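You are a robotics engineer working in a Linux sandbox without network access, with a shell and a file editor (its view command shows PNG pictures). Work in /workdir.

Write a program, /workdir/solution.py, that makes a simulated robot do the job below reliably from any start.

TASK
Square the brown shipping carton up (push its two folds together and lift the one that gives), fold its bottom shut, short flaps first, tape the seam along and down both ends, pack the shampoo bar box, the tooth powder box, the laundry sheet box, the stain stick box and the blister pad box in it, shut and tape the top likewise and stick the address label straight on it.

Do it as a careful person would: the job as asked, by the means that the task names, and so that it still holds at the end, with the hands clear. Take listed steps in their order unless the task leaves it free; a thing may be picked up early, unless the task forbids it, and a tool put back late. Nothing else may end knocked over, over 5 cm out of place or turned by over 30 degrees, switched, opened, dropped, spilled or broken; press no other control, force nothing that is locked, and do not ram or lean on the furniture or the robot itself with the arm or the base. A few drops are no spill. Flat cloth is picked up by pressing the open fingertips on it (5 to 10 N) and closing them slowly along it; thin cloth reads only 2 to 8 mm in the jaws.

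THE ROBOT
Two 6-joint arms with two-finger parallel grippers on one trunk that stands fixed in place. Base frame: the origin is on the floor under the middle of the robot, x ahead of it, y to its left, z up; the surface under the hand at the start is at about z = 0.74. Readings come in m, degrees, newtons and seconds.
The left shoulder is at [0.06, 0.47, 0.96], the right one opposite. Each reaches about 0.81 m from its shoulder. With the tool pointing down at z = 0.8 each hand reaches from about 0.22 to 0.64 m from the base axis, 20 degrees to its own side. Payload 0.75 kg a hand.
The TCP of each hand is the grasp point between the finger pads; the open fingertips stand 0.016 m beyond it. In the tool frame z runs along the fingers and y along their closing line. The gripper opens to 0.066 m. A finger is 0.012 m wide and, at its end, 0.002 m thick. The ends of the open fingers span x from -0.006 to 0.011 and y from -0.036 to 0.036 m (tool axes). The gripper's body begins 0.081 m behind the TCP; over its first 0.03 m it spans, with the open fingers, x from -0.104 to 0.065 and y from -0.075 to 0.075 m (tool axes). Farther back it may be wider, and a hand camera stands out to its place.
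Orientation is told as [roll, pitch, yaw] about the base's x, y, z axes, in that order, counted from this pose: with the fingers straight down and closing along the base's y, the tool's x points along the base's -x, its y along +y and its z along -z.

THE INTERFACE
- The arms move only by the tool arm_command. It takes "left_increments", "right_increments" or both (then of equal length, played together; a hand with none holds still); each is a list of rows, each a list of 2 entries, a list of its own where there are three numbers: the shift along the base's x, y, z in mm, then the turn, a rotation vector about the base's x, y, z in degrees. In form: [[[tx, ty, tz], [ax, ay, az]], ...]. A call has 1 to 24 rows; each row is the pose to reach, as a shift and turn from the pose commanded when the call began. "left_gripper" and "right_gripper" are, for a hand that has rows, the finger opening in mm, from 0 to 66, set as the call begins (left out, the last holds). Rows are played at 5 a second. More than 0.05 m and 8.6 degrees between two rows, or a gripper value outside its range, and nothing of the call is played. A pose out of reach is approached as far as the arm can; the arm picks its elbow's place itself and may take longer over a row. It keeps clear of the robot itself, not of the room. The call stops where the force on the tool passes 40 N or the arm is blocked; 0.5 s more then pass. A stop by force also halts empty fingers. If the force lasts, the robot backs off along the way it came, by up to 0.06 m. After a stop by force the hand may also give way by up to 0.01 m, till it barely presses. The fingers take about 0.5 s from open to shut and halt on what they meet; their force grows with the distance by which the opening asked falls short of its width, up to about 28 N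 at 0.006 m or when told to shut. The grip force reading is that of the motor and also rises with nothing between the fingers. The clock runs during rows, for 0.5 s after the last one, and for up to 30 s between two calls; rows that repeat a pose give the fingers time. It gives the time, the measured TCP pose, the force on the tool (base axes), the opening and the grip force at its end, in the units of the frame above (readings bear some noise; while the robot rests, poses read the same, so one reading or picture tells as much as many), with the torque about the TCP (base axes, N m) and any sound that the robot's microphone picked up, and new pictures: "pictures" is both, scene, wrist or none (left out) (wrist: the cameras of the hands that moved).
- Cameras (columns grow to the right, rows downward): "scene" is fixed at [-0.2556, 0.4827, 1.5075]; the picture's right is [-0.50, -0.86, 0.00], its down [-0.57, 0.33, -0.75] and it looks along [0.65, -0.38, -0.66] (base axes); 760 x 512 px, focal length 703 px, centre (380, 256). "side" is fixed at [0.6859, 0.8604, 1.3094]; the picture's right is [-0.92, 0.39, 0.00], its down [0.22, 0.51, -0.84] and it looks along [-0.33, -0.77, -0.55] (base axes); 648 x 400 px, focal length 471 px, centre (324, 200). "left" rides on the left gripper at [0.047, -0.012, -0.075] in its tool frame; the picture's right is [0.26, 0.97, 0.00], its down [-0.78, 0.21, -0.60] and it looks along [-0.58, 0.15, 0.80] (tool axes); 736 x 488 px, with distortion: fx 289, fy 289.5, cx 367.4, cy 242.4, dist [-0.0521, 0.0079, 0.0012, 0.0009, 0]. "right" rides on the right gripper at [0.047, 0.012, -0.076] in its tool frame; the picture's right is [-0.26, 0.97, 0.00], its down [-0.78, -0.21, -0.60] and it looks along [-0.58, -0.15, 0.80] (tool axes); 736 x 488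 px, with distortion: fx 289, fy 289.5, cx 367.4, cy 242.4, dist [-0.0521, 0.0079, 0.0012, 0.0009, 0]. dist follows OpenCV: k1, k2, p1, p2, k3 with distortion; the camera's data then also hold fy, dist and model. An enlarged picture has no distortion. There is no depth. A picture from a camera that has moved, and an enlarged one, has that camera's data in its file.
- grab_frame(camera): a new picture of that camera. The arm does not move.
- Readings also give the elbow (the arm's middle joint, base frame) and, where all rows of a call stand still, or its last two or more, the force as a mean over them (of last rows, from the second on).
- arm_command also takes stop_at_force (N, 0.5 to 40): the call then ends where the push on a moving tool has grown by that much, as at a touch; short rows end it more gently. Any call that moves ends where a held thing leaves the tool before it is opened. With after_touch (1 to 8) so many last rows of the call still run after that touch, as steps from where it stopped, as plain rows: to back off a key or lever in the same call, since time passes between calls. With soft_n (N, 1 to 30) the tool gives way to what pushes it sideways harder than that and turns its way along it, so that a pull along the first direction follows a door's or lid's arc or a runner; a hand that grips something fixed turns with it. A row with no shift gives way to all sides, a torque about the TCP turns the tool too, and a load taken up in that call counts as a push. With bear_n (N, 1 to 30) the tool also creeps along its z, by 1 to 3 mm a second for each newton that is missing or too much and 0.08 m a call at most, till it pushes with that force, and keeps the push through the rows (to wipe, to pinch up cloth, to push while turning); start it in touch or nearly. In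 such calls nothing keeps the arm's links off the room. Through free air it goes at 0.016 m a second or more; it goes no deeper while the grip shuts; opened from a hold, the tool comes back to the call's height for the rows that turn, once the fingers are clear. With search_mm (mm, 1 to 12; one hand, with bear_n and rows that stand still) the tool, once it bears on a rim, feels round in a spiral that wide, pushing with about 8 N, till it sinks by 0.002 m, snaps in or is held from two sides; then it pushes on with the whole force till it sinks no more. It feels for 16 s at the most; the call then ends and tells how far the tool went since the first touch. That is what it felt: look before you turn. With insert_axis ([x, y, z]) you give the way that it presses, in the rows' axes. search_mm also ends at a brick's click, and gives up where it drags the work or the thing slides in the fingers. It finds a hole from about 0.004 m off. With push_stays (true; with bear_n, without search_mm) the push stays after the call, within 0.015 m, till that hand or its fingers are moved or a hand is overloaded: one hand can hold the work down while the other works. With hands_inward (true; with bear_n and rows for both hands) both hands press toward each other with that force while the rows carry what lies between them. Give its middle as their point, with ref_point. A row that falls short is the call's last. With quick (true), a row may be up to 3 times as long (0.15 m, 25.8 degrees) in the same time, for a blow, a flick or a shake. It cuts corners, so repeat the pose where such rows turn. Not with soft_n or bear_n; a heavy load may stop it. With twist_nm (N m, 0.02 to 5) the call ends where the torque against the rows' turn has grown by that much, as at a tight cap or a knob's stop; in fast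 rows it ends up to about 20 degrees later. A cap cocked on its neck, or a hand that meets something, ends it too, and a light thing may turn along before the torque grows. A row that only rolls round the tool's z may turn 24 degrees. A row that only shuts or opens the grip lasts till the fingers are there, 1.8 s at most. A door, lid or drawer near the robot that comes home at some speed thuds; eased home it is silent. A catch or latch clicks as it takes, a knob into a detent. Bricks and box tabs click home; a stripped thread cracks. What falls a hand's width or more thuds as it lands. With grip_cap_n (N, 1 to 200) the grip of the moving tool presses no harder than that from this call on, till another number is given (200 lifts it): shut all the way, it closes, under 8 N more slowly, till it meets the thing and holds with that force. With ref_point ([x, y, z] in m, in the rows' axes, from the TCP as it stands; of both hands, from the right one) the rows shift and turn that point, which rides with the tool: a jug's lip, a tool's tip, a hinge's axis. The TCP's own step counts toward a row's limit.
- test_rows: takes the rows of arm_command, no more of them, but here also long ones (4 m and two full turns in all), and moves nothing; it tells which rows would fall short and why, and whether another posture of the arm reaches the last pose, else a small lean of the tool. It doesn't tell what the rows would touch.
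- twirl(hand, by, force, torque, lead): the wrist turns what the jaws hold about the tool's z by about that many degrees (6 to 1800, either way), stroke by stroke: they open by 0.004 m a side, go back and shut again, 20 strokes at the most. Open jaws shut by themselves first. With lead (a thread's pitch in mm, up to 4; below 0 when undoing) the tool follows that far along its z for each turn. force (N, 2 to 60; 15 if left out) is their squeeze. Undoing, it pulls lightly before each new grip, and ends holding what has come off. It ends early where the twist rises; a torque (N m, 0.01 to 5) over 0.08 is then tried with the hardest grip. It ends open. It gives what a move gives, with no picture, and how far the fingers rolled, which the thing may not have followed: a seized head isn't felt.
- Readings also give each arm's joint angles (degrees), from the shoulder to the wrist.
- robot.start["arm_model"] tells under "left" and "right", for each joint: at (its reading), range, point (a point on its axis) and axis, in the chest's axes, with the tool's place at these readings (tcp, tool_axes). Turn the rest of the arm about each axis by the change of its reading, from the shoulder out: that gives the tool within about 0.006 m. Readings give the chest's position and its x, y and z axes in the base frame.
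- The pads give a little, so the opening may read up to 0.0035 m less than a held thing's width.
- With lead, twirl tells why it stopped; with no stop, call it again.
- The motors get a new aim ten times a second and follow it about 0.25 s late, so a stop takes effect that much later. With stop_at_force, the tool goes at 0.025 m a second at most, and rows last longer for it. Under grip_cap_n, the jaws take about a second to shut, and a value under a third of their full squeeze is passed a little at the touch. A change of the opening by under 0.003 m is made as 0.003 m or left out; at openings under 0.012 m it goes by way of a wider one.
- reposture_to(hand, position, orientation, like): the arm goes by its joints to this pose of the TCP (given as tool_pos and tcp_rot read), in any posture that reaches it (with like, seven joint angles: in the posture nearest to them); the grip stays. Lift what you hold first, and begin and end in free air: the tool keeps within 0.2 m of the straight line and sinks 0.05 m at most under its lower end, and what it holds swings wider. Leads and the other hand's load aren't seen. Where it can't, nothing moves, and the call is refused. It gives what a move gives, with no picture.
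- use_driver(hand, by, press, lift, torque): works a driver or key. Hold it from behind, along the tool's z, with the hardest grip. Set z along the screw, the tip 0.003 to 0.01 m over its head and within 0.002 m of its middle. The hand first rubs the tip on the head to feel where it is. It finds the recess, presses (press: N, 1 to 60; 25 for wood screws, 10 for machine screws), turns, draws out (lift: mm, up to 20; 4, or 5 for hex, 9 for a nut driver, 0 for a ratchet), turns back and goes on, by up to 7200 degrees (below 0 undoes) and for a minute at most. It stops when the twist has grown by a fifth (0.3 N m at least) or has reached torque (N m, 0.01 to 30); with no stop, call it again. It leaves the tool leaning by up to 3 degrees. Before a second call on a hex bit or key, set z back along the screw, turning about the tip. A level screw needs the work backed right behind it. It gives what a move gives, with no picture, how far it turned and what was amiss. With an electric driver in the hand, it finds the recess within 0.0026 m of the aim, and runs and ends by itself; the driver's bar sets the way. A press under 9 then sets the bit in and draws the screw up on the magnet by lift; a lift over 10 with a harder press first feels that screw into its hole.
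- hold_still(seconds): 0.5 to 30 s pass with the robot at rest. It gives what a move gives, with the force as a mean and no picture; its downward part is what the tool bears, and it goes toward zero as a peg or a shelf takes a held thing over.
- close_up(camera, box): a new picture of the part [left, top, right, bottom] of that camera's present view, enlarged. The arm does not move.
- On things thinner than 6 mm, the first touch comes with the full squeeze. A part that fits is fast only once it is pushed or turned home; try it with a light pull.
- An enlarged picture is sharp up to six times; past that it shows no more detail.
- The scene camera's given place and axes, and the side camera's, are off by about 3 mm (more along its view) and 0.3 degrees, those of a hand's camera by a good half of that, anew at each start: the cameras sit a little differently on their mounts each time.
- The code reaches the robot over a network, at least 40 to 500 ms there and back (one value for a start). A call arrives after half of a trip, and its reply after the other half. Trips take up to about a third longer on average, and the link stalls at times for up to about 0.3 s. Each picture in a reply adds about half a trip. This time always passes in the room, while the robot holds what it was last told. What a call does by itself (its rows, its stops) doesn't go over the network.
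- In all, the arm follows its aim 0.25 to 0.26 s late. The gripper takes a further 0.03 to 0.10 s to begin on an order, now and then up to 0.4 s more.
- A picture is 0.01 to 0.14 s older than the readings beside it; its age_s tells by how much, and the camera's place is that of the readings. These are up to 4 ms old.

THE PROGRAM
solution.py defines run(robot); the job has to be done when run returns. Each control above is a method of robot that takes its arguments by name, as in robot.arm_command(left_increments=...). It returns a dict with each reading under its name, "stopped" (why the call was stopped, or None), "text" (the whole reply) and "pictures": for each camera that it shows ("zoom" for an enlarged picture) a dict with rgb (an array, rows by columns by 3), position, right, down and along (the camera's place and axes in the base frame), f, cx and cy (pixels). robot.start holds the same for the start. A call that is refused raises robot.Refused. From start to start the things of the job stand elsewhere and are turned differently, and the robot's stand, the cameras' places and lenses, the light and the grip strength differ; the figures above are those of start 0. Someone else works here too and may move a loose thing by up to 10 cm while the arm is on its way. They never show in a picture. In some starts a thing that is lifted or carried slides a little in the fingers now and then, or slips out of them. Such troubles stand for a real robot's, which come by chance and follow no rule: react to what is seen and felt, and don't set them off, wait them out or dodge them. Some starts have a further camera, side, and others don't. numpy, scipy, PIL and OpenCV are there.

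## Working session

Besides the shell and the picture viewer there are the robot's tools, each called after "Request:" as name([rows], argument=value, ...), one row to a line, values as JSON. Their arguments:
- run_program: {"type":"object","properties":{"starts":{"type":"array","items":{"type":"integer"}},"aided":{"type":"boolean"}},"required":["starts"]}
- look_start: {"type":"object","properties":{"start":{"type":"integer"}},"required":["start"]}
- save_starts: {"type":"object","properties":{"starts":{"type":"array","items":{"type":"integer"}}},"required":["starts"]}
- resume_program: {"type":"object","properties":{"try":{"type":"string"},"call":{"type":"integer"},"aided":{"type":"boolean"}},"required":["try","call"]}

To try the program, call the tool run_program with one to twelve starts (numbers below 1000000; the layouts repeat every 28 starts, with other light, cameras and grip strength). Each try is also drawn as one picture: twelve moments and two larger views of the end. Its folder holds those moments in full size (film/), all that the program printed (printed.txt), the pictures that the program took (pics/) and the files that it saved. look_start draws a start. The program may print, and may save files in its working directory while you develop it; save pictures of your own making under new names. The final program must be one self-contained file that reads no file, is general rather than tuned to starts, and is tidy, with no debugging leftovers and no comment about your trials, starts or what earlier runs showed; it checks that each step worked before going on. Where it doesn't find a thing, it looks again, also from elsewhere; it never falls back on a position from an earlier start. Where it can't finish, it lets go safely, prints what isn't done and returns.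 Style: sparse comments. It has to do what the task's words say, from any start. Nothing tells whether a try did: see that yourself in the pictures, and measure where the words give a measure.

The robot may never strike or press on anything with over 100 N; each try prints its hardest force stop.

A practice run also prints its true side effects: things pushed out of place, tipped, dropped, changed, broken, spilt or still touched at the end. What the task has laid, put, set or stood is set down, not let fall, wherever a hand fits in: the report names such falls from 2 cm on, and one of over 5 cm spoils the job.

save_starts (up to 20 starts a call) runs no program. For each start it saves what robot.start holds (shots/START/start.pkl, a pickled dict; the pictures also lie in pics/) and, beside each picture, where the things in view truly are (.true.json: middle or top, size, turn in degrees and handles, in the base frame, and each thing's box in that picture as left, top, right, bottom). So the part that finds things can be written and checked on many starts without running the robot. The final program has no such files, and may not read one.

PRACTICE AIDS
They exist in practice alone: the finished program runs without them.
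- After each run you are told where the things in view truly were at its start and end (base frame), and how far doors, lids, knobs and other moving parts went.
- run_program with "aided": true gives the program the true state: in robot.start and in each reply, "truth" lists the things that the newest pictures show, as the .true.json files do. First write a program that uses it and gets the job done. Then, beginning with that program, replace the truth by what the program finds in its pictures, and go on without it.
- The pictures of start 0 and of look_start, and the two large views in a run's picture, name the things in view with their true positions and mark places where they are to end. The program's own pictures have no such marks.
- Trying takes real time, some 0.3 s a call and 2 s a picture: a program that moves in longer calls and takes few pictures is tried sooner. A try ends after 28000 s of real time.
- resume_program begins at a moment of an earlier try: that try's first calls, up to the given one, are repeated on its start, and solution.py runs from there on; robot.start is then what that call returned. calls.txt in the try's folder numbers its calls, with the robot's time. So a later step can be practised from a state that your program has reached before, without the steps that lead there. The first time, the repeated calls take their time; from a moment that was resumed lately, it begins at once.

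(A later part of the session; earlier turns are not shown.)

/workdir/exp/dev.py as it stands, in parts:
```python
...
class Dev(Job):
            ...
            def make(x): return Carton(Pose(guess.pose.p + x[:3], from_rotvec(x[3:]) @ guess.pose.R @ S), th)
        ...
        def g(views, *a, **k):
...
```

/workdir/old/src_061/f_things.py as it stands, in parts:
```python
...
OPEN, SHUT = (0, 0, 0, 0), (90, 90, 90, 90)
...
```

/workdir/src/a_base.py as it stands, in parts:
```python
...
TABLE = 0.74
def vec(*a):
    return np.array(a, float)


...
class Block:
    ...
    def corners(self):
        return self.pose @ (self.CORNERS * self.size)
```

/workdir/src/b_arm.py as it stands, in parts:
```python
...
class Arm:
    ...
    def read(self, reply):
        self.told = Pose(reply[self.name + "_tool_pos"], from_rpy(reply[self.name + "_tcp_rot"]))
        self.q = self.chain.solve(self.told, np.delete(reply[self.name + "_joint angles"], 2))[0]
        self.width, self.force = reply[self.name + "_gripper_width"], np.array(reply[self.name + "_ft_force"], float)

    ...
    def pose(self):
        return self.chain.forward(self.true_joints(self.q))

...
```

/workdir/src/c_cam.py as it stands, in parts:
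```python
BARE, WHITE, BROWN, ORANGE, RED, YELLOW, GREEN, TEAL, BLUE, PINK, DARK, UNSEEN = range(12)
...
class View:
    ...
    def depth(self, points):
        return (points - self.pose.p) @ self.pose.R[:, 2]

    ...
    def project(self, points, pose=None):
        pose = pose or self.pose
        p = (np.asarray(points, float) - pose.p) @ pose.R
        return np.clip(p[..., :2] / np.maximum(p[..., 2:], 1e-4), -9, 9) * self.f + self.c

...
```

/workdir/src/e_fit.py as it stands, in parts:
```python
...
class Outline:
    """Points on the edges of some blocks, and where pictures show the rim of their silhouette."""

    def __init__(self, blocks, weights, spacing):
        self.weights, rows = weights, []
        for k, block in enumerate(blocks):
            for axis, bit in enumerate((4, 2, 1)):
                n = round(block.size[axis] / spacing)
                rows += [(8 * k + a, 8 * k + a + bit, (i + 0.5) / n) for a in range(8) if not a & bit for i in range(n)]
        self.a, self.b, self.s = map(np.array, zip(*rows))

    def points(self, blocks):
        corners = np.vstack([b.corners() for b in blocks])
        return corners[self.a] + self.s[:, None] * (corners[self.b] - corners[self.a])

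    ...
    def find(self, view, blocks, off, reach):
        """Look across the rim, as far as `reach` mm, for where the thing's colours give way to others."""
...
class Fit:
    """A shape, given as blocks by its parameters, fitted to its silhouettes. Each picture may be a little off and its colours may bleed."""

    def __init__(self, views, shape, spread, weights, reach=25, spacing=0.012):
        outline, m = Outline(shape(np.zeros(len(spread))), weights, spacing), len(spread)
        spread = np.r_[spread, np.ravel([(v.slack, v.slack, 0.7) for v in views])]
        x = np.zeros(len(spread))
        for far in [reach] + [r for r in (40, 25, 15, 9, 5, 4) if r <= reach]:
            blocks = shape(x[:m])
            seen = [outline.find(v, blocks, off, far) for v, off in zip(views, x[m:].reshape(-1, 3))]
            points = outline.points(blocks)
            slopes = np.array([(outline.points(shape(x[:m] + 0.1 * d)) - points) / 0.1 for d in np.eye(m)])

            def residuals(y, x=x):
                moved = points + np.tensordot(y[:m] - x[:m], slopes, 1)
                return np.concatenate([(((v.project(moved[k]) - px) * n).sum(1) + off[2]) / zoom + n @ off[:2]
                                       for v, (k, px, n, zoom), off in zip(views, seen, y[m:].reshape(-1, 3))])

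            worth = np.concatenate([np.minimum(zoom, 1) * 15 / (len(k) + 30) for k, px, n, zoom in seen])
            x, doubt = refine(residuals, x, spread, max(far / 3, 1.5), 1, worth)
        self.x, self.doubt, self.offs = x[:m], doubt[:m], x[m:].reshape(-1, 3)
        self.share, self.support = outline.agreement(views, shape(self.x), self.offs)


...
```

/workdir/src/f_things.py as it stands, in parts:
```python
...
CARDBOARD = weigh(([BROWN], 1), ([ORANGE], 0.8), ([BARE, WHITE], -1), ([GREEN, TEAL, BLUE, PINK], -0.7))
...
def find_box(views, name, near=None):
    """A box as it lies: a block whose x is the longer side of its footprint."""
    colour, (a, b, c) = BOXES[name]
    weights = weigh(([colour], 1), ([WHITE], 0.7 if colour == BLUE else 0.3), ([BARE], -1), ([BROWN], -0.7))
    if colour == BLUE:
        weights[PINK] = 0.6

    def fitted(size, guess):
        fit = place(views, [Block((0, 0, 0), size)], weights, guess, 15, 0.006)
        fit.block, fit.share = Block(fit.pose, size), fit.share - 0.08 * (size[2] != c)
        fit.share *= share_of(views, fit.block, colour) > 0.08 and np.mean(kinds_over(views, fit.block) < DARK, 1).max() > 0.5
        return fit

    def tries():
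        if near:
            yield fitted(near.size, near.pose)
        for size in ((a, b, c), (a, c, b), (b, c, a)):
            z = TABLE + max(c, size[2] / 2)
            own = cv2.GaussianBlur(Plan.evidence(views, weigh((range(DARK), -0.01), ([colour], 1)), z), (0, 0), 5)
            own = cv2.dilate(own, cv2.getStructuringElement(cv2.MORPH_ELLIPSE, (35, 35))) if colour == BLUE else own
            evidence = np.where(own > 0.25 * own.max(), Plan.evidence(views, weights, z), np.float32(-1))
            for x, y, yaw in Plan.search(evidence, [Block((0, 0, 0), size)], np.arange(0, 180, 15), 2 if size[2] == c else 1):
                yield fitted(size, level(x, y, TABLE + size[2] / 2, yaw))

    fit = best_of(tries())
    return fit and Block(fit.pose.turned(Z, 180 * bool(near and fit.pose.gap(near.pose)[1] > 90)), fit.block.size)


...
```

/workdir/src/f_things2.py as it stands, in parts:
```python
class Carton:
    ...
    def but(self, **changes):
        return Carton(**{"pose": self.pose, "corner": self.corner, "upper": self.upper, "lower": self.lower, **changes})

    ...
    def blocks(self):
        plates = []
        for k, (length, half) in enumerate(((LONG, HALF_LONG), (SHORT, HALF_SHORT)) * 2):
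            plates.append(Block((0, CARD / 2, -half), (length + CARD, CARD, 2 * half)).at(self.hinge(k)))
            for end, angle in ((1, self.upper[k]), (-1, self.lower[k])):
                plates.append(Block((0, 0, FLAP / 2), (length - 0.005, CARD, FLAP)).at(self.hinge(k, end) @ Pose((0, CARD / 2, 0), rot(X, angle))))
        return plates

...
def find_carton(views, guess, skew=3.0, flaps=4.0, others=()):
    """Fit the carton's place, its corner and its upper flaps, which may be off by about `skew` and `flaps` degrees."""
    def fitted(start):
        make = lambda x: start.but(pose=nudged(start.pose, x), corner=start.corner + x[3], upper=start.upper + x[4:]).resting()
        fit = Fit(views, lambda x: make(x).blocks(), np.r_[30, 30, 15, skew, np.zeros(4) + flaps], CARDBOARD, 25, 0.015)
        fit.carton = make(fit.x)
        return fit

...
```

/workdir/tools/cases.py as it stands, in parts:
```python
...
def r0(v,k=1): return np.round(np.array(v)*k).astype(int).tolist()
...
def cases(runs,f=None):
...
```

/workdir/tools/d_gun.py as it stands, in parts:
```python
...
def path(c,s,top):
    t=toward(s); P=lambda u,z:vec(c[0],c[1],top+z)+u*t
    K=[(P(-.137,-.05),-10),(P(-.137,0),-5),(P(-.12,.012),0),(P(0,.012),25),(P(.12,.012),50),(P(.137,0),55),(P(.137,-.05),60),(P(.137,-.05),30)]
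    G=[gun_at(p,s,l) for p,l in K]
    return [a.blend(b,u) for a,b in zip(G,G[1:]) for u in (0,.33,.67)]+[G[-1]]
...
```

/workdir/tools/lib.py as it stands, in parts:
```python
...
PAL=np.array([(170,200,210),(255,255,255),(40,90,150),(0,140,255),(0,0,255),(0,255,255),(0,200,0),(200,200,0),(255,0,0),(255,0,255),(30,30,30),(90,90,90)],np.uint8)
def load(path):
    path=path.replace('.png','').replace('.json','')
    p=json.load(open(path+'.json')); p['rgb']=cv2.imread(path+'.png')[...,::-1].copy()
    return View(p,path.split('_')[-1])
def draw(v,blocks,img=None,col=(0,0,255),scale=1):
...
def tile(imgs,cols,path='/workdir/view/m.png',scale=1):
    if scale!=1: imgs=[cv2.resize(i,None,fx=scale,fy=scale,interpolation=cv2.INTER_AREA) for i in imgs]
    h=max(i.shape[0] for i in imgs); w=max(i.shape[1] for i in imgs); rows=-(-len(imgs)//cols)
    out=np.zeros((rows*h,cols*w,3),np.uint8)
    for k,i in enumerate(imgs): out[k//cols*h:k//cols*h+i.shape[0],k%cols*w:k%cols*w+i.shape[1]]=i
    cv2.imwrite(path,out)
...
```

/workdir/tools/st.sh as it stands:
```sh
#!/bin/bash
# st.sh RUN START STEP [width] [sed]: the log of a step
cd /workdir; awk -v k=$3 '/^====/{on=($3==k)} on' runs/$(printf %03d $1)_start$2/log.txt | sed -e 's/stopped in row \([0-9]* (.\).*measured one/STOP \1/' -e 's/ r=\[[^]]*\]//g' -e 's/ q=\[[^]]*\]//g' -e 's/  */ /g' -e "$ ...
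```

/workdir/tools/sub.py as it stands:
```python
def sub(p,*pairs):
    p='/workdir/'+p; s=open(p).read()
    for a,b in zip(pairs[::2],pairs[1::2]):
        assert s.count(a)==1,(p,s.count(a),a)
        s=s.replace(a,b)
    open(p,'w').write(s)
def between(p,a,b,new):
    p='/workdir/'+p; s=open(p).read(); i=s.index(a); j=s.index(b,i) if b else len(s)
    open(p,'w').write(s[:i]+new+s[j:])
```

```bash
cd /workdir; cat tools/cases.py | head -70; cat > tools/pic.py <<'EOF'
"""pic.py RUN START call... : the picture files of these call numbers"""
import sys, glob, os, re
def files(d):
    calls=[l.split() for l in open(d+'/calls.txt')]
    n=[int(c[0]) for c in calls if c[-1] in ('close_up','grab_frame')]
    fs=[f for f in sorted(glob.glob(d+'/pics/*.png'), key=lambda f:int(os.path.basename(f).split('_')[0])) if not os.path.basename(f).startswith('000')]
    return dict(zip(n,fs))
if __name__=='__main__':
    m=files('runs/%03d_start%s'%(int(sys.argv[1]),sys.argv[2])); print(*[m[int(k)] for k in sys.argv[3:]])
EOF
python tools/pic.py 73 668756 593 610; tools/st.sh 73 534650 13 170 's/# .*||/||/; s/# .*//' | sed -n '44,140p' | grep -E 'set_down|find_carton|stow:1[45]|!!!|pick:13|===='
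```

```text
"""Replays finder calls of runs: cases(RUNS) yields dicts with views, a, k, want."""
exec(open('/workdir/tools/lib.py').read())
def r0(v,k=1): return np.round(np.array(v)*k).astype(int).tolist()
def back(v):
    if isinstance(v,tuple) and v and v[0] in('Pose','Block','Carton'):
        o=object.__new__(globals()[v[0]]); vars(o).update({k:back(x) for k,x in v[1].items()}); return o
    if isinstance(v,dict): return {k:back(x) for k,x in v.items()}
    return [back(x) for x in v] if isinstance(v,list) else v
def cases(runs,f=None):
    for r in runs:
        for d in sorted(glob.glob('/workdir/runs/%03d_start%s'%((r,'*') if isinstance(r,int) else r))):
            if not os.path.exists(d+'/cases.pkl'): continue
            calls=[int(l.split()[0]) for l in open(d+'/calls.txt') if 'grab' in l or 'close' in l]
            pics=[p for p in sorted(glob.glob(d+'/pics/*.png'),key=lambda p:int(os.path.basename(p).split('_')[0])) if '/000_' not in p]
            where=dict(zip(calls[::-1],pics[::-1])); cache={}
            for i,c in enumerate(pickle.load(open(d+'/cases.pkl','rb'))):
                if f and c['f']!=f: continue
                def views(c=c,where=where,cache=cache):
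                    out=[]
                    for m in c['views']:
                        key=m['n'],tuple(np.round(m['table'])),m['slack']
                        if key not in cache:
                            if len(cache)>20: cache.clear()
                            v=load(where[m['n']]); vars(v).update({k:back(x) if k in('pose','mount') else x for k,x in m.items()}); v.path=where[m['n']]; cache[key]=v
                        out.append(cache[key])
                    return out
                want=back(c['want'])
                if want is not None and c['f'] not in('find_held_gun','calibrate'):
                    if isinstance(want,Pose): want=want.moved(c['err'])
                    else: want.pose=want.pose.moved(c['err'])
                yield dict(c,views=views,a=back(c['a']),k=back(c['k']),want=want,tag='%s#%d s%d'%(d.split('/')[-1].replace('_start','/'),i,c['step']))
P=lambda o:getattr(o,'pose',o)
def judge(c,got):
    w=c['want']
    if w is None: return 'notruth' if not got else 'notruth found %s'%r0(P(got).p,1000),0
    if not got: return 'NONE',99
    d,t=P(got).p-P(w).p,wrap(P(got).yaw-P(w).yaw,180 if c['f']=='find_box' else 360)
    return '%s/%.0f'%(r0(d,1000),t),max(1000*norm(d),1.5*abs(t))
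def show(c,got,blocks,cols=3,scale=0.6,kinds=False,crop=None,path='/workdir/view/m.png'):
    imgs=[]
    for v in c['views']():
        for img in [v.rgb[...,::-1].copy()]+([PAL[v.kinds]] if kinds else []):
            if c['want'] is not None: draw(v,blocks(c['want']),img,(0,255,0))
            if got: draw(v,blocks(got),img,(255,0,255))
            if crop:
                p=P(c['want'] or got).p; px=v.project(p); h=int(crop*v.f[0]/max(v.depth(p),0.05))+5
                if v.depth(p)<0 or (px<0).any() or (px>v.size).any(): continue
                img=cv2.resize(cv2.getRectSubPix(img,(2*h,2*h),tuple(map(float,px))),(300,300),interpolation=cv2.INTER_CUBIC)
            imgs.append(img)
    tile(imgs,cols,path,1 if crop else scale)
if __name__=='__main__':
    f=sys.argv[1]; errs=[]; t0=time.time()
    for c in cases([int(r) if r.isdigit() else (int(r.split('/')[0]),r.split('/')[1]) for r in sys.argv[2:]],f):
        got=globals()[f](c['views'](),*c['a'],**c['k']); s,e=judge(c,got)
        if c['want'] is not None: errs.append(e)
        if e>float(os.environ.get('E',7)): print(c['tag'],c['k'].get('name') or (c['a'][0] if f=='find_box' else ''),len(c['views']()),s)
    print(f,len(errs),'median %.1f'%np.median(errs),'p90 %.1f'%np.percentile(errs,90),'%.0fs'%(time.time()-t0))
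runs/073_start668756/pics/638_left.png runs/073_start668756/pics/655_left.png
==== [333] 13 recover t=505 rt=1416
[341] set_down:1 | l [277 342 778] d=[-2.4 -0.3 0.4] F=[0 -1 2] w=49.2 
[342] set_down:2 | l [282 342 777] d=[1.7 -0.5 -0.8] F=[-5 3 1] w=49.2 
[343] set_down:5 | l [282 341 767] d=[2.6 -1.4 0.9] F=[1 -1 3] w=49.2 
[344] set_down:7 | l [282 341 766] d=[2.4 -0.9 -0.1] F=[1 -1 4] w=66.0 
 see find_carton [371, 11, 793]/-90 corner 94 flaps [0, 7, 2, -1]
==== [350] 13 pack the shampoo bar box t=530 rt=1510
[360] pick:13 | l [281 338 765] d=[-0.5 -0.8 -0.4] F=[1 -1 3] w=66.0 
 see find_carton [371, 6, 793]/-90 corner 95 flaps [1, 8, 1, -2]
[371] stow:14 | l [394 -33 864] d=[-2.2 -2.2 -0.6] F=[0 -2 1] w=49.2 
[372] stow:15 | l [400 -33 821] d=[0.6 -1.9 1.0] F=[0 -2 3] w=49.2 
[373] set_down:1 | l [399 -44 814] d=[-0.3 -12.5 21.1] F=[-4 4 15] w=49.2 
!!!! [373] pack the shampoo bar box: something is in the left hand's way
==== [373] 13 recover t=569 rt=1709
[381] set_down:1 | l [280 340 779] d=[-1.4 1.2 0.9] F=[1 -1 2] w=49.2 
[382] set_down:2 | l [280 339 777] d=[-0.9 0.2 -0.4] F=[-4 4 2] w=49.2 
[383] set_down:5 | l [280 339 765] d=[-0.9 -0.0 -0.8] F=[-4 3 4] w=49.2 
[384] set_down:7 | l [280 339 764] d=[-1.3 -0.4 -1.2] F=[-3 3 4] w=66.0 
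 see find_carton [370, 10, 793]/-90 corner 94 flaps [0, 8, 1, -2]
==== [390] 13 pack the shampoo bar box t=594 rt=1794
[401] pick:13 | l [279 338 763] d=[-1.0 0.0 -2.4] F=[1 -2 3] w=66.0 
 see find_carton [370, 5, 793]/-90 corner 94 flaps [0, 9, 1, -4]
[412] stow:14 | l [396 -31 865] d=[1.0 1.0 0.4] F=[0 0 2] w=49.6 
[413] stow:15 | l [397 -32 821] d=[-0.6 -0.1 0.3] F=[0 0 2] w=49.6 
[414] set_down:1 | l [398 -44 814] d=[-0.4 -12.4 21.1] F=[-5 5 16] w=49.6 
!!!! [414] pack the shampoo bar box: something is in the left hand's way
==== [414] 13 recover t=634 rt=1906
[422] set_down:1 | l [279 336 778] d=[-1.0 -1.4 0.3] F=[2 -1 2] w=49.2 
[423] set_down:5 | l [279 337 766] d=[-0.9 -1.1 -0.1] F=[0 -1 2] w=49.2 
[424] set_down:7 | l [278 337 765] d=[-1.4 -0.6 -0.5] F=[0 1 4] w=66.0 
 see find_carton [370, 18, 793]/-91 corner 88 flaps [-1, 3, 2, 3]
==== [430] 13 pack the shampoo bar box t=658 rt=1971
[441] pick:13 | l [277 335 767] d=[-2.0 0.3 0.9] F=[1 -1 4] w=66.0 
```

```bash
cd /workdir; cat > /tmp/v.py <<'EOF'
exec(open('tools/cases.py').read().split('if __name__')[0])
imgs=[]
for c in cases([(73,'668756')],'find_box'):
    if c['step']==16 and c['a'][0]=='stain stick':
        vs=c['views']()
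        if len(vs)==1:
            got=find_box(vs,*c['a']); near=c['a'][1]
            print(c['tag'],r0(got.pose.p,1000),got.size, r0(near.pose.p,1000), near.size)
            v=vs[0]
            for img in (v.rgb[...,::-1].copy(),PAL[v.kinds]):
                draw(v,[near],img,(0,255,0)); draw(v,[got],img,(255,0,255)); imgs.append(img)
            break
k=0
for c in cases([(73,'534650')],'find_carton'):
    if c['step']==13:
        k+=1
        if k==2:
            vs=c['views'](); got=find_carton(vs,*c['a'],**c['k']); print(c['tag'],r0(got.pose.p,1000),got.corner,c['k'])
            for v in vs:
                for img in (v.rgb[...,::-1].copy(),PAL[v.kinds]):
                    draw(v,got.blocks(),img,(255,0,255)); imgs.append(img)
tile(imgs,4,'view/m.png',0.62)
EOF
python -W ignore /tmp/v.py
```

```text
073/668756#93 s16 [515, 236, 757] [0.1  0.03 0.03] [530, 234, 756] [0.1  0.03 0.03]
073/534650#42 s13 [374, 5, 793] 93.16444277508413 {}
```

View /workdir/view/m.png

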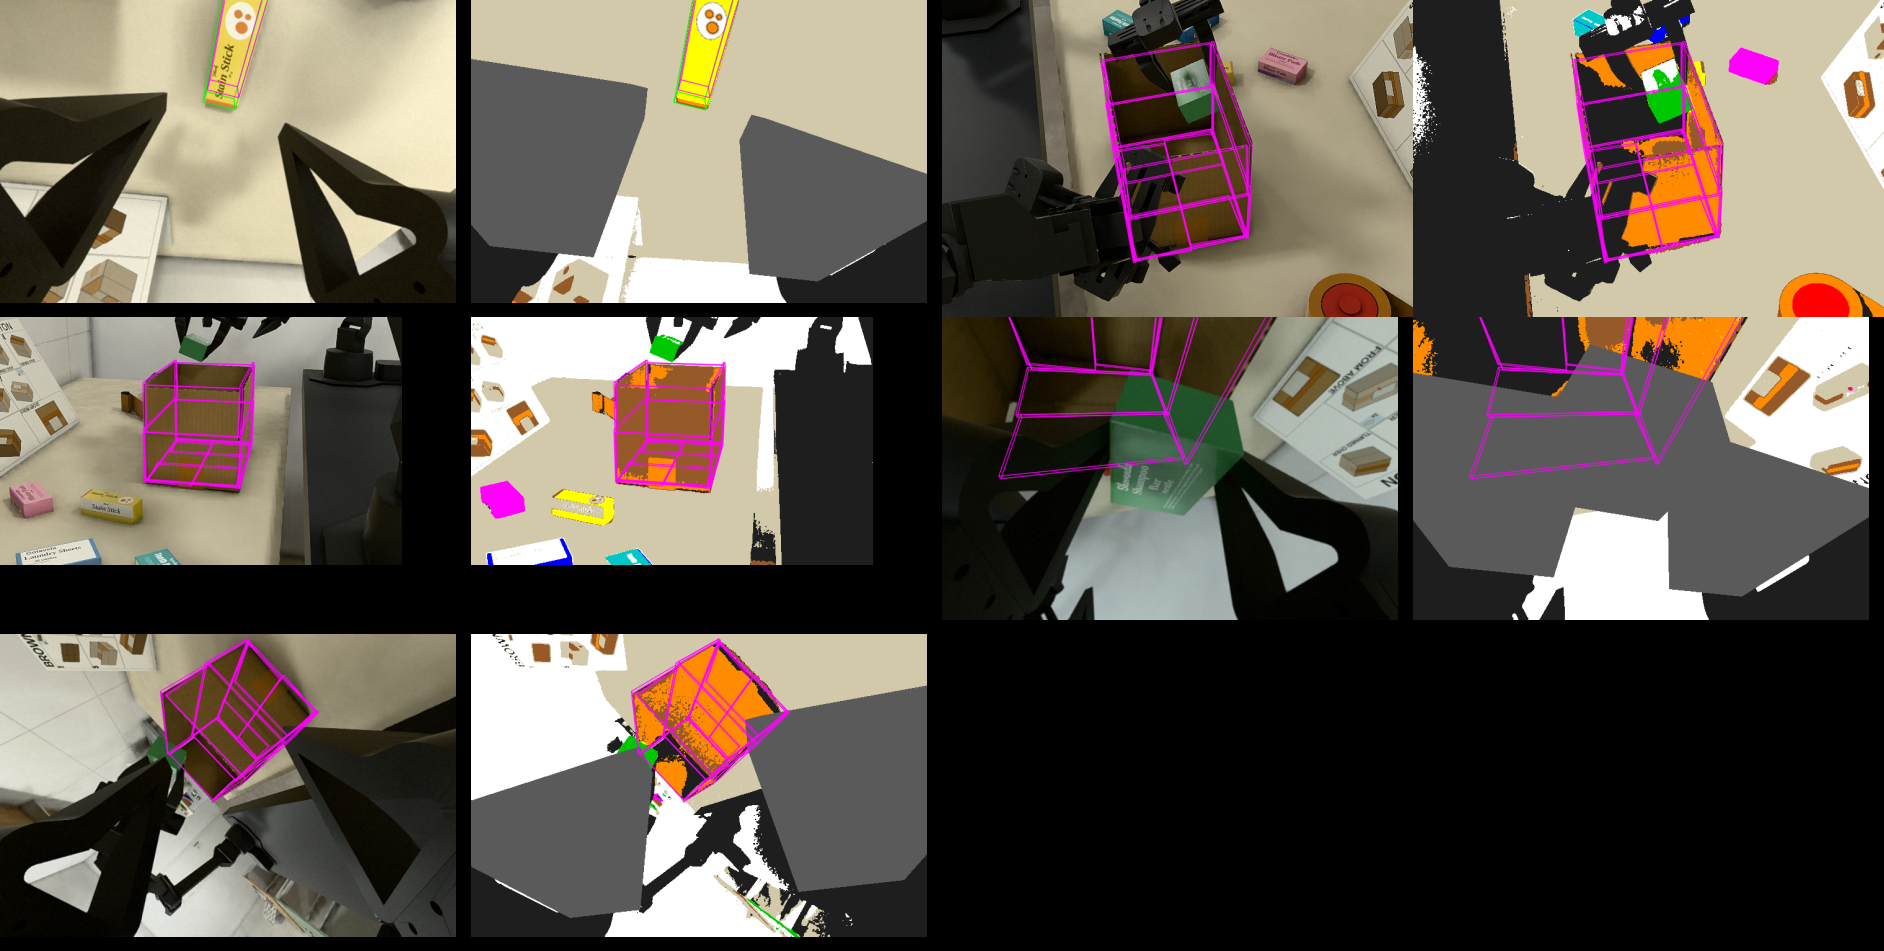

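```bash
cd /workdir; cat tools/lib.py | head -40; cat > /tmp/v.py <<'EOF'
exec(open('tools/cases.py').read().split('if __name__')[0])
import sys
for s in sys.argv[1:]:
    print('--',s)
    for c in cases([(73,s)],'find_carton'):
        if 12<=c['step']<=17:
            vs=c['views'](); g=c['a'][0]
            a=find_carton(vs,g,**c['k']); b=find_carton(vs,g.but(corner=90,upper=OPEN),skew=0.5,flaps=2)
            f=lambda o: '%s/%.1f c%.0f %s'%(r0(o.pose.p[:2],1000),o.yaw,o.corner,r0(o.upper)) if o else None
            print(c['step'],len(vs),'%-42s'%f(a),f(b))
EOF
python -W ignore /tmp/v.py 534650 82264 625570 & python -W ignore /tmp/v.py 175953 937190 827694 > /tmp/o2; wait; cat /tmp/o2
```

```text
import sys,pickle,json,glob,os,time,numpy as np
for f in sorted(glob.glob('/workdir/src/*.py')):
    if os.path.basename(f)[0]<=os.environ.get('UPTO','z'): exec(compile(open(f).read(),f,'exec'))
np.set_printoptions(precision=2,suppress=True,linewidth=220)
PAL=np.array([(170,200,210),(255,255,255),(40,90,150),(0,140,255),(0,0,255),(0,255,255),(0,200,0),(200,200,0),(255,0,0),(255,0,255),(30,30,30),(90,90,90)],np.uint8)
def load(path):
    path=path.replace('.png','').replace('.json','')
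    p=json.load(open(path+'.json')); p['rgb']=cv2.imread(path+'.png')[...,::-1].copy()
    return View(p,path.split('_')[-1])
def draw(v,blocks,img=None,col=(0,0,255),scale=1):
    if img is None: img=cv2.resize(v.rgb[...,::-1],None,fx=scale,fy=scale,interpolation=cv2.INTER_CUBIC)
    for b in blocks:
        c=b.corners()
        if v.depth(c).min()<0.01: continue
        px=np.round(((v.project(c)+0.5)*scale-0.5)*16).astype(np.int32)
        for a in range(8):
            for bit in(1,2,4):
                if not a&bit: cv2.line(img,tuple(px[a].tolist()),tuple(px[a+bit].tolist()),col,1,cv2.LINE_AA,4)
    return img
def tile(imgs,cols,path='/workdir/view/m.png',scale=1):
    if scale!=1: imgs=[cv2.resize(i,None,fx=scale,fy=scale,interpolation=cv2.INTER_AREA) for i in imgs]
    h=max(i.shape[0] for i in imgs); w=max(i.shape[1] for i in imgs); rows=-(-len(imgs)//cols)
    out=np.zeros((rows*h,cols*w,3),np.uint8)
    for k,i in enumerate(imgs): out[k//cols*h:k//cols*h+i.shape[0],k%cols*w:k%cols*w+i.shape[1]]=i
    cv2.imwrite(path,out)
IDS=sorted(int(x) for x in os.listdir('/workdir/shots'))
def truth(n):
    th={}
    for m in IDS:
        if m%28==n%28:
            for f in glob.glob(f'/workdir/shots/{m}/pics/*.true.json'):
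                for t in json.load(open(f))['things']: th[t['name'].replace('brown shipping carton','C').strip()]=t
    return th
def start(n): return pickle.load(open(f'/workdir/shots/{n}/start.pkl','rb'))
def start_views(n,cams=('scene','side')):
    out=[]
    for k in cams:
        v=View(start(n)['pictures'][k],k); v.table=table_colour([v]); v.slack=5 if k in('scene','side') else 20; out.append(v)
    return out
def flat_from(th):
-- 534650
12 4 [375, 20]/-89.5 c89 [0, 2, 2, 3]           [375, 19]/-89.6 c90 [0, 1, 1, 1]
13 4 [374, 18]/-89.5 c89 [0, 5, 2, 3]           [374, 17]/-89.5 c90 [0, 1, 1, 1]
13 4 [374, 5]/-89.9 c93 [2, 7, 1, 1]            [374, 8]/-90.1 c90 [1, 1, 0, -1]
13 4 [371, 11]/-90.0 c94 [0, 7, 2, -1]          [371, 16]/-90.3 c90 [0, 1, 1, 0]
13 4 [371, 6]/-90.4 c95 [1, 8, 1, -2]           [372, 3]/-90.5 c90 [0, 1, 1, 0]
13 4 [370, 10]/-90.4 c94 [0, 8, 1, -2]          [370, 16]/-90.5 c90 [0, 0, 1, 1]
13 4 [370, 5]/-90.5 c94 [0, 9, 1, -4]           [370, 3]/-90.7 c90 [0, 1, 1, 0]
13 4 [370, 18]/-90.5 c88 [-1, 3, 2, 3]          [370, 15]/-90.5 c90 [-1, 0, 1, 0]
13 4 [370, 17]/-90.7 c88 [-1, 4, 1, 3]          [370, 14]/-90.6 c90 [0, 0, 1, 0]
14 4 [370, 18]/-90.5 c88 [-1, 5, 2, 3]          [370, 16]/-90.5 c90 [0, 0, 1, 0]
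15 4 [378, 12]/-90.2 c89 [-1, 3, 2, 3]          [378, 11]/-90.0 c90 [0, 1, 1, 0]
16 4 [378, 11]/-90.2 c89 [0, 2, 2, 2]           [378, 10]/-90.3 c90 [0, 0, 1, 0]
17 4 [378, 11]/-90.2 c89 [0, 3, 1, 2]           [378, 10]/-90.2 c90 [0, 0, 1, 0]
-- 82264
12 4 [375, 21]/-89.2 c88 [1, 1, 1, 3]           [375, 21]/-89.1 c89 [1, 1, 1, 2]
13 4 [374, 21]/-89.4 c88 [1, 2, 1, 3]           [374, 22]/-89.0 c89 [1, 56, 1, 56]
14 4 [375, 21]/-89.3 c88 [1, 2, 1, 3]           [375, 21]/-89.1 c89 [1, 56, 1, 56]
15 4 [381, 18]/-89.1 c88 [1, 2, 1, 2]           [381, 18]/-88.9 c89 [0, 1, 1, 2]
16 4 [381, 18]/-89.2 c88 [1, 2, 1, 3]           [381, 19]/-89.0 c89 [0, 1, 1, 2]
17 4 [380, 19]/-89.1 c88 [1, 2, 1, 4]           [381, 18]/-89.0 c89 [0, 1, 1, 2]
-- 625570
12 4 [378, 22]/-88.7 c88 [1, 0, 1, 1]           [378, 21]/-88.7 c89 [1, 0, 1, 0]
13 4 [378, 22]/-88.6 c88 [1, 1, 1, 3]           [378, 21]/-88.6 c90 [0, 0, 0, 0]
14 4 [378, 22]/-88.6 c88 [1, 1, 1, 4]           [378, 21]/-88.5 c90 [1, 0, 0, 0]
15 4 [383, 19]/-88.9 c88 [0, 1, 1, 4]           [384, 17]/-89.0 c90 [0, 0, 1, 0]
16 4 [384, 19]/-89.1 c88 [0, 1, 1, 5]           [384, 17]/-89.0 c90 [0, 0, 0, 0]
17 4 [384, 19]/-89.0 c88 [0, 1, 1, 5]           [384, 18]/-89.0 c90 [0, 0, 0, 0]
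-- 175953
12 4 [376, 20]/-89.7 c88 [1, 0, 2, 1]           [376, 19]/-89.7 c90 [1, 0, 1, 0]
13 4 [377, 19]/-89.9 c88 [1, 1, 2, 2]           [377, 18]/-89.8 c90 [1, 0, 2, 0]
14 4 [377, 20]/-89.7 c88 [1, 1, 2, 2]           [377, 18]/-89.7 c90 [1, 0, 1, 0]
15 4 [386, 14]/-89.3 c88 [1, 1, 2, 4]           [385, 12]/-89.4 c90 [1, 0, 2, 0]
16 4 [386, 13]/-89.4 c88 [1, 1, 2, 4]           [385, 11]/-89.4 c90 [1, 0, 1, 0]
17 4 [385, 13]/-89.5 c88 [1, 0, 2, 4]           [385, 11]/-89.4 c90 [1, 0, 2, 0]
-- 937190
12 4 [374, 23]/-89.6 c89 [1, 0, 1, 2]           [374, 23]/-89.5 c90 [0, 0, 1, 0]
13 4 [374, 23]/-89.6 c89 [0, 0, 1, 2]           [374, 23]/-89.6 c90 [0, 0, 1, 0]
14 4 [374, 24]/-89.5 c89 [0, 0, 1, 3]           [374, 24]/-89.5 c90 [0, 0, 1, 0]
15 4 [381, 20]/-89.2 c89 [-2, 0, 1, 3]          [381, 19]/-89.2 c90 [-1, 0, 1, 0]
16 4 [380, 19]/-89.3 c89 [-2, -1, 1, 3]         [380, 18]/-89.3 c90 [-1, 0, 1, 0]
17 4 [381, 19]/-89.3 c89 [-1, -1, 1, 3]         [380, 18]/-89.3 c90 [-1, 0, 1, 0]
-- 827694
12 4 [377, 20]/-90.1 c90 [1, 0, 2, 2]           [377, 20]/-90.1 c90 [1, 0, 1, 1]
13 4 [377, 19]/-90.1 c90 [1, 1, 2, 3]           [377, 19]/-90.1 c90 [1, 0, 1, 1]
14 4 [377, 20]/-90.2 c90 [1, 1, 2, 3]           [377, 20]/-90.0 c90 [1, 56, 1, 56]
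15 4 [385, 14]/-90.0 c90 [1, 1, 2, 3]           [385, 14]/-89.9 c90 [1, 0, 1, 1]
16 4 [385, 14]/-89.9 c90 [1, 1, 2, 3]           [385, 14]/-89.9 c90 [1, 1, 1, 1]
17 4 [385, 13]/-89.9 c90 [1, 1, 2, 2]           [385, 14]/-89.8 c90 [1, 0, 1, 1]
```

```bash
cd /workdir; cat > /tmp/v.py <<'EOF'
exec(open('tools/cases.py').read().split('if __name__')[0])
cs=[c for c in cases([(73,'534650')],'find_carton') if c['step']==13]
c=cs[1]; vs=c['views'](); g=c['a'][0]; T=g.but(corner=90,upper=OPEN)
print(r0(T.pose.p,1000))
o=Outline(T.blocks(),CARDBOARD,0.015); imgs=[]
for v in vs:
    img=np.clip(v.rgb[...,::-1]*1.8,0,255).astype(np.uint8); draw(v,T.blocks(),img,(255,0,255))
    k,px,n,z=o.find(v,T.blocks(),np.zeros(3),25)
    for p in px: cv2.circle(img,tuple(np.rint(p).astype(int).tolist()),2,(0,255,0),-1)
    imgs.append(img); print(v.name,len(k),v.table)
for sub in ([0],[1],[2],[3],[0,1],[0,1,3],[1,3],[0,3]):
    f=find_carton([vs[i] for i in sub],T,skew=0.5,flaps=2); print(sub,f and (r0(f.pose.p,1000),round(f.yaw,1)))
tile(imgs,2,'view/m.png',1)
EOF
python -W ignore /tmp/v.py
```

```text
[374, 18, 793]
scene 55 [168.2  158.47 131.18]
side 113 [169.55 161.18 134.39]
left 2 [175.77 180.43 158.51]
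right 75 [198.13 189.55 157.61]
[0] None
[1] ([372, 21, 793], -89.3)
[2] None
[3] None
[0, 1] ([374, 7, 793], -90.1)
[0, 1, 3] ([374, 7, 793], -90.1)
[1, 3] ([373, 17, 793], -89.5)
[0, 3] None
```

View /workdir/view/m.png

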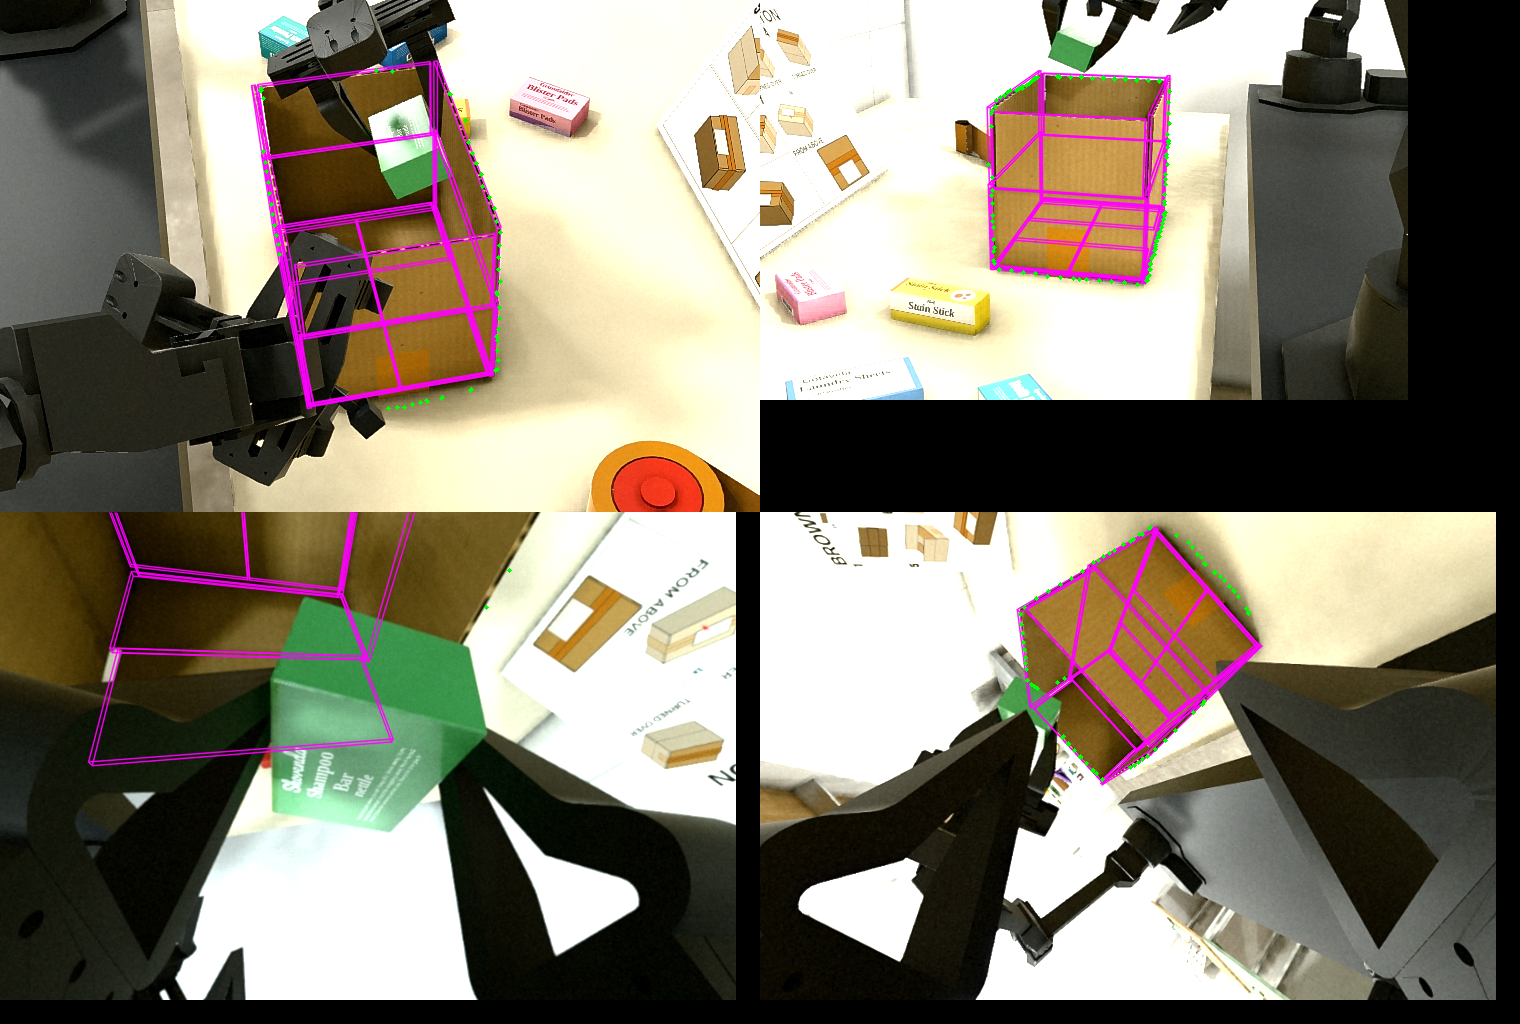

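```bash
cd /workdir; cat > /tmp/p.py <<'EOF'
import sys; sys.path.insert(0,'tools')
from sub import *
sub('src/e_fit.py', '''    def __init__(self, blocks, weights, spacing):
        self.weights, rows = weights, []''', '''    def __init__(self, blocks, weights, spacing, above=-np.inf):
        self.weights, rows = weights, []''',
'''                rows += [(8 * k + a, 8 * k + a + bit, (i + 0.5) / n) for a in range(8) if not a & bit for i in range(n)]
''','''                edges = [a for a in range(8) if not a & bit and block.corners()[[a, a + bit], 2].max() > above]
                rows += [(8 * k + a, 8 * k + a + bit, (i + 0.5) / n) for a in edges for i in range(n)]
''',
'''reach=25, spacing=0.012):
        outline, m = Outline(shape(np.zeros(len(spread))), weights, spacing), len(spread)''','''reach=25, spacing=0.012, above=-np.inf):
        outline, m = Outline(shape(np.zeros(len(spread))), weights, spacing, above), len(spread)''')
sub('src/f_things2.py','CARDBOARD, 25, 0.015)','CARDBOARD, 25, 0.015, FOOT)')
EOF
cp -r src /tmp/src_keep; python /tmp/p.py; cat > /tmp/v.py <<'EOF'
exec(open('tools/cases.py').read().split('if __name__')[0])
import sys
out=[]
for s in sys.argv[2:]:
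    for c in cases([(73,s)],'find_carton'):
        vs=c['views'](); g=c['a'][0]; r=[]
        for FOOT in (-1,TABLE+0.012):
            o=find_carton(vs,g,**{k:(v if k!='others' else v) for k,v in c['k'].items()}); r.append(o and np.r_[o.pose.p[:2]*1000,o.yaw,o.corner,o.upper])
        out.append((c['tag'],c['step'],r))
pickle.dump(out,open(sys.argv[1],'wb'))
EOF
export OMP_NUM_THREADS=1; time (python -W ignore /tmp/v.py /tmp/r1 534650 82264 625570 161817 863277 58000 & python -W ignore /tmp/v.py /tmp/r2 175953 937190 827694 179066 261851 668756; wait); python - <<'EOF'
import pickle,numpy as np
np.set_printoptions(precision=1,suppress=True,linewidth=200)
R=pickle.load(open('/tmp/r1','rb'))+pickle.load(open('/tmp/r2','rb'))
D={}
for tag,step,(a,b) in R:
    if a is None or b is None:
        if not(a is None and b is None): print(tag,'None',a,b)
        continue
    d=b-a; D.setdefault(step,[]).append(d)
    if np.abs(d[:2]).max()>4 or abs(d[2])>1.5 or np.abs(d[4:]).max()>12: print(tag,a.round(),d.round())
for k in sorted(D): print(k,len(D[k]),np.mean(D[k],0)[:4],np.std(D[k],0)[:4])
EOF
```

```text
073/534650#42 s13 [374.   5. -90.  93.   2.   7.   1.   1.] [ 1. 12.  0. -3. -2. -2.  1.  2.]
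073/534650#43 s13 [371.  11. -90.  94.   0.   7.   2.  -1.] [ 0.  5. -0. -4. -1. -2.  0.  3.]
073/534650#50 s13 [371.   6. -90.  95.   1.   8.   1.  -2.] [ 0.  6.  0. -2. -1. -0.  1.  1.]
073/534650#51 s13 [370.  10. -90.  94.  -0.   8.   1.  -2.] [ 0.  7. -0. -5. -0. -3.  0.  5.]
073/534650#58 s13 [370.   5. -90.  94.   0.   9.   1.  -4.] [ 0.  4.  0. -1. -0. -0.  1.  2.]
073/82264#70 s19 [381.  18. -89.  88.  26.  59.  28.  60.] [-0. -1. -0.  0.  0. 21.  0. 20.]
073/161817#88 s20 [373.  22. -84.  90.  90.  90.  91.  90.] [ 1. -8. -0.  1. -1.  0. -0. -0.]
073/161817#94 s21 [373.  23. -83.  90.  91.  90.  90.  90.] [ 1. -8.  0.  1. -2.  0.  1. -0.]
073/161817#102 s23 [374.  23. -86.  90.  92.  90.  89.  90.] [ 0. -4. -0.  1.  0.  0.  2.  0.]
073/58000#50 s5 None [380.4 -11.8 -79.1  82.4  -8.5  41.5 -10.1  56. ] None
073/937190#67 s17 [381.  19. -89.  89.  -1.  -1.   1.   3.] [-0. -2. -0.  0.  0. 57.  0. 53.]
3 12 [-0.1  0.4  0.  -0.3] [0.1 0.4 0.  0.4]
4 12 [-0.2  0.  -0.  -0. ] [0.2 1.  0.1 0.4]
5 11 [-0.4 -0.8 -0.   0.6] [0.2 0.9 0.1 0.5]
6 11 [-0.2 -0.1 -0.  -0. ] [0.2 0.7 0.1 0.3]
7 11 [-0.1 -0.6 -0.   0.2] [0.3 0.3 0.1 0.2]
8 13 [-0.3 -1.2 -0.1  0.3] [0.2 0.7 0.1 0.2]
9 22 [ 0.  -0.2 -0.   0.2] [0.2 0.9 0.1 0.3]
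10 27 [-0.2 -1.  -0.1  0.3] [0.3 0.7 0.1 0.3]
11 11 [-0.  0.  0. -0.] [0.5 0.4 0.1 0.3]
12 11 [ 0.1 -1.9 -0.1  0.5] [0.2 0.8 0.1 0.4]
13 18 [ 0.1  1.   0.  -0.6] [0.3 4.  0.2 1.7]
14 12 [-0.1 -1.2 -0.   0.3] [0.2 1.  0.1 0.3]
15 11 [ 0.  -0.8  0.   0.2] [0.3 1.  0.1 0.4]
16 15 [-0.1 -1.4 -0.1  0.3] [0.1 1.2 0.1 0.6]
17 10 [-0.1 -0.7 -0.  -0. ] [0.2 0.7 0.1 0.3]
18 10 [ 0.1 -1.6 -0.1  0.3] [0.2 0.7 0.1 0.4]
19 10 [ 0.  -1.6 -0.   0.5] [0.2 0.7 0.1 0.3]
20 10 [ 0.1 -1.6 -0.   0.5] [0.4 2.2 0.1 0.6]
21 13 [-0.1 -1.9 -0.1  0.3] [0.4 1.9 0.1 0.4]
22 27 [ 0.1 -1.3  0.1  0.2] [0.3 1.2 0.2 0.4]
23 20 [-0.  -1.7 -0.1  0.4] [0.2 0.9 0.1 0.3]
24 10 [ 0.  -1.  -0.   0.1] [0.1 0.8 0.1 0.2]
25 10 [-0.  -1.3 -0.   0.3] [0.2 0.6 0.  0.4]
real	3m21.264s
user	5m43.934s
sys	0m2.590s
```

```bash
cd /workdir; cp /tmp/src_keep/* src/; cat > /tmp/p.py <<'EOF'
import sys; sys.path.insert(0,'tools')
from sub import *
sub('src/e_fit.py', '''reach=25, spacing=0.012):
        outline, m = Outline(shape(np.zeros(len(spread))), weights, spacing), len(spread)''','''reach=25, spacing=0.012, foot=1.0):
        outline, m = Outline(shape(np.zeros(len(spread))), weights, spacing), len(spread)''',
'''            worth = np.concatenate([np.minimum(zoom, 1) * 15 / (len(k) + 30) for k, px, n, zoom in seen])''',
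'''            trust = np.where(points[:, 2] < TABLE + 0.012, foot, 1)
            worth = np.concatenate([trust[k] * np.minimum(zoom, 1) * 15 / (len(k) + 30) for k, px, n, zoom in seen])''')
sub('src/f_things2.py','''        fit = Fit(views, lambda x: make(x).blocks(), np.r_[30, 30, 15, skew, np.zeros(4) + flaps], CARDBOARD, 25, 0.015)''',
'''        # The shadow at its foot is brown too, so those edges count little.
        fit = Fit(views, lambda x: make(x).blocks(), np.r_[30, 30, 15, skew, np.zeros(4) + flaps], CARDBOARD, 25, 0.015, foot=0.15)''')
sub('src/f_things.py','''    if colour == BLUE:
        weights[PINK] = 0.6
''','''    weights[PINK] += 0.6 * (colour == BLUE)
    weights[ORANGE] += 0.6 * (colour == YELLOW)
''')
EOF
python /tmp/p.py; cat > /tmp/v.py <<'EOF'
exec(open('tools/cases.py').read().split('if __name__')[0])
for c in cases([(73,'534650')],'find_carton'):
    if c['step']==13:
        o=find_carton(c['views'](),c['a'][0].but(corner=90,upper=OPEN),skew=1,flaps=2); print(r0(o.pose.p,1000),r0(o.corner),r0(o.upper))
imgs=[]
for c in cases([(73,'668756')],'find_box'):
    if c['step']==16 and c['a'][0]=='stain stick' and len(c['views']())==1: got=find_box(c['views'](),*c['a']); print(c['tag'],r0(got.pose.p,1000))
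def crops(c,p,got=None):
    for v in c['views']():
        px=v.project(p); h=int(0.09*v.f[0]/max(v.depth(p),0.05))+5
        if v.depth(p)<0 or (px<0).any() or (px>v.size).any(): continue
        a=v.rgb[...,::-1].copy()
        if got: draw(v,[got],a,(255,0,255))
        imgs.append(np.vstack([cv2.resize(cv2.getRectSubPix(i,(2*h,2*h),tuple(map(float,px))),(170,170),interpolation=cv2.INTER_CUBIC) for i in (a,PAL[v.kinds])]))
    while len(imgs)%10: imgs.append(np.zeros((340,170,3),np.uint8))
cs=[c for c in cases([(73,'625570')],'find_box') if c['step']==1 and c['k']['name']=='stain stick']
for c in cs: got=find_box(c['views'](),**c['k']); print(len(c['views']()),got and (r0(got.pose.p,1000),got.pose.yaw))
crops(cs[2],vec(0.668,0.173,0.756))
cs=[c for c in cases([(73,'668756')],'find_box') if c['step']==1 and c['k']['name']=='blister pad']
got=find_box(cs[0]['views'](),**cs[0]['k']); crops(cs[0],vec(0.653,0.203,0.753),got)
tile(imgs,10)
EOF
python -W ignore /tmp/v.py
```

```text
[374, 16, 793] 90 [0, 1, 1, 1]
[374, 17, 793] 90 [0, 0, 1, 0]
[371, 16, 793] 90 [0, 1, 1, 0]
[372, 16, 793] 90 [0, 0, 1, 0]
[370, 16, 793] 90 [0, 1, 1, 0]
[370, 15, 793] 90 [0, 0, 1, 1]
[370, 15, 793] 90 [-1, 0, 1, 0]
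[370, 15, 793] 90 [0, 0, 1, 0]
073/668756#93 s16 [528, 236, 756]
073/668756#97 s16 [528, 235, 756]
073/668756#101 s16 [528, 235, 756]
073/668756#105 s16 [528, 235, 756]
073/668756#109 s16 [527, 235, 756]
6 None
8 None
10 ([661, 172, 756], 120.23750696983534)
6 ([670, 174, 756], 107.6557746312869)
```

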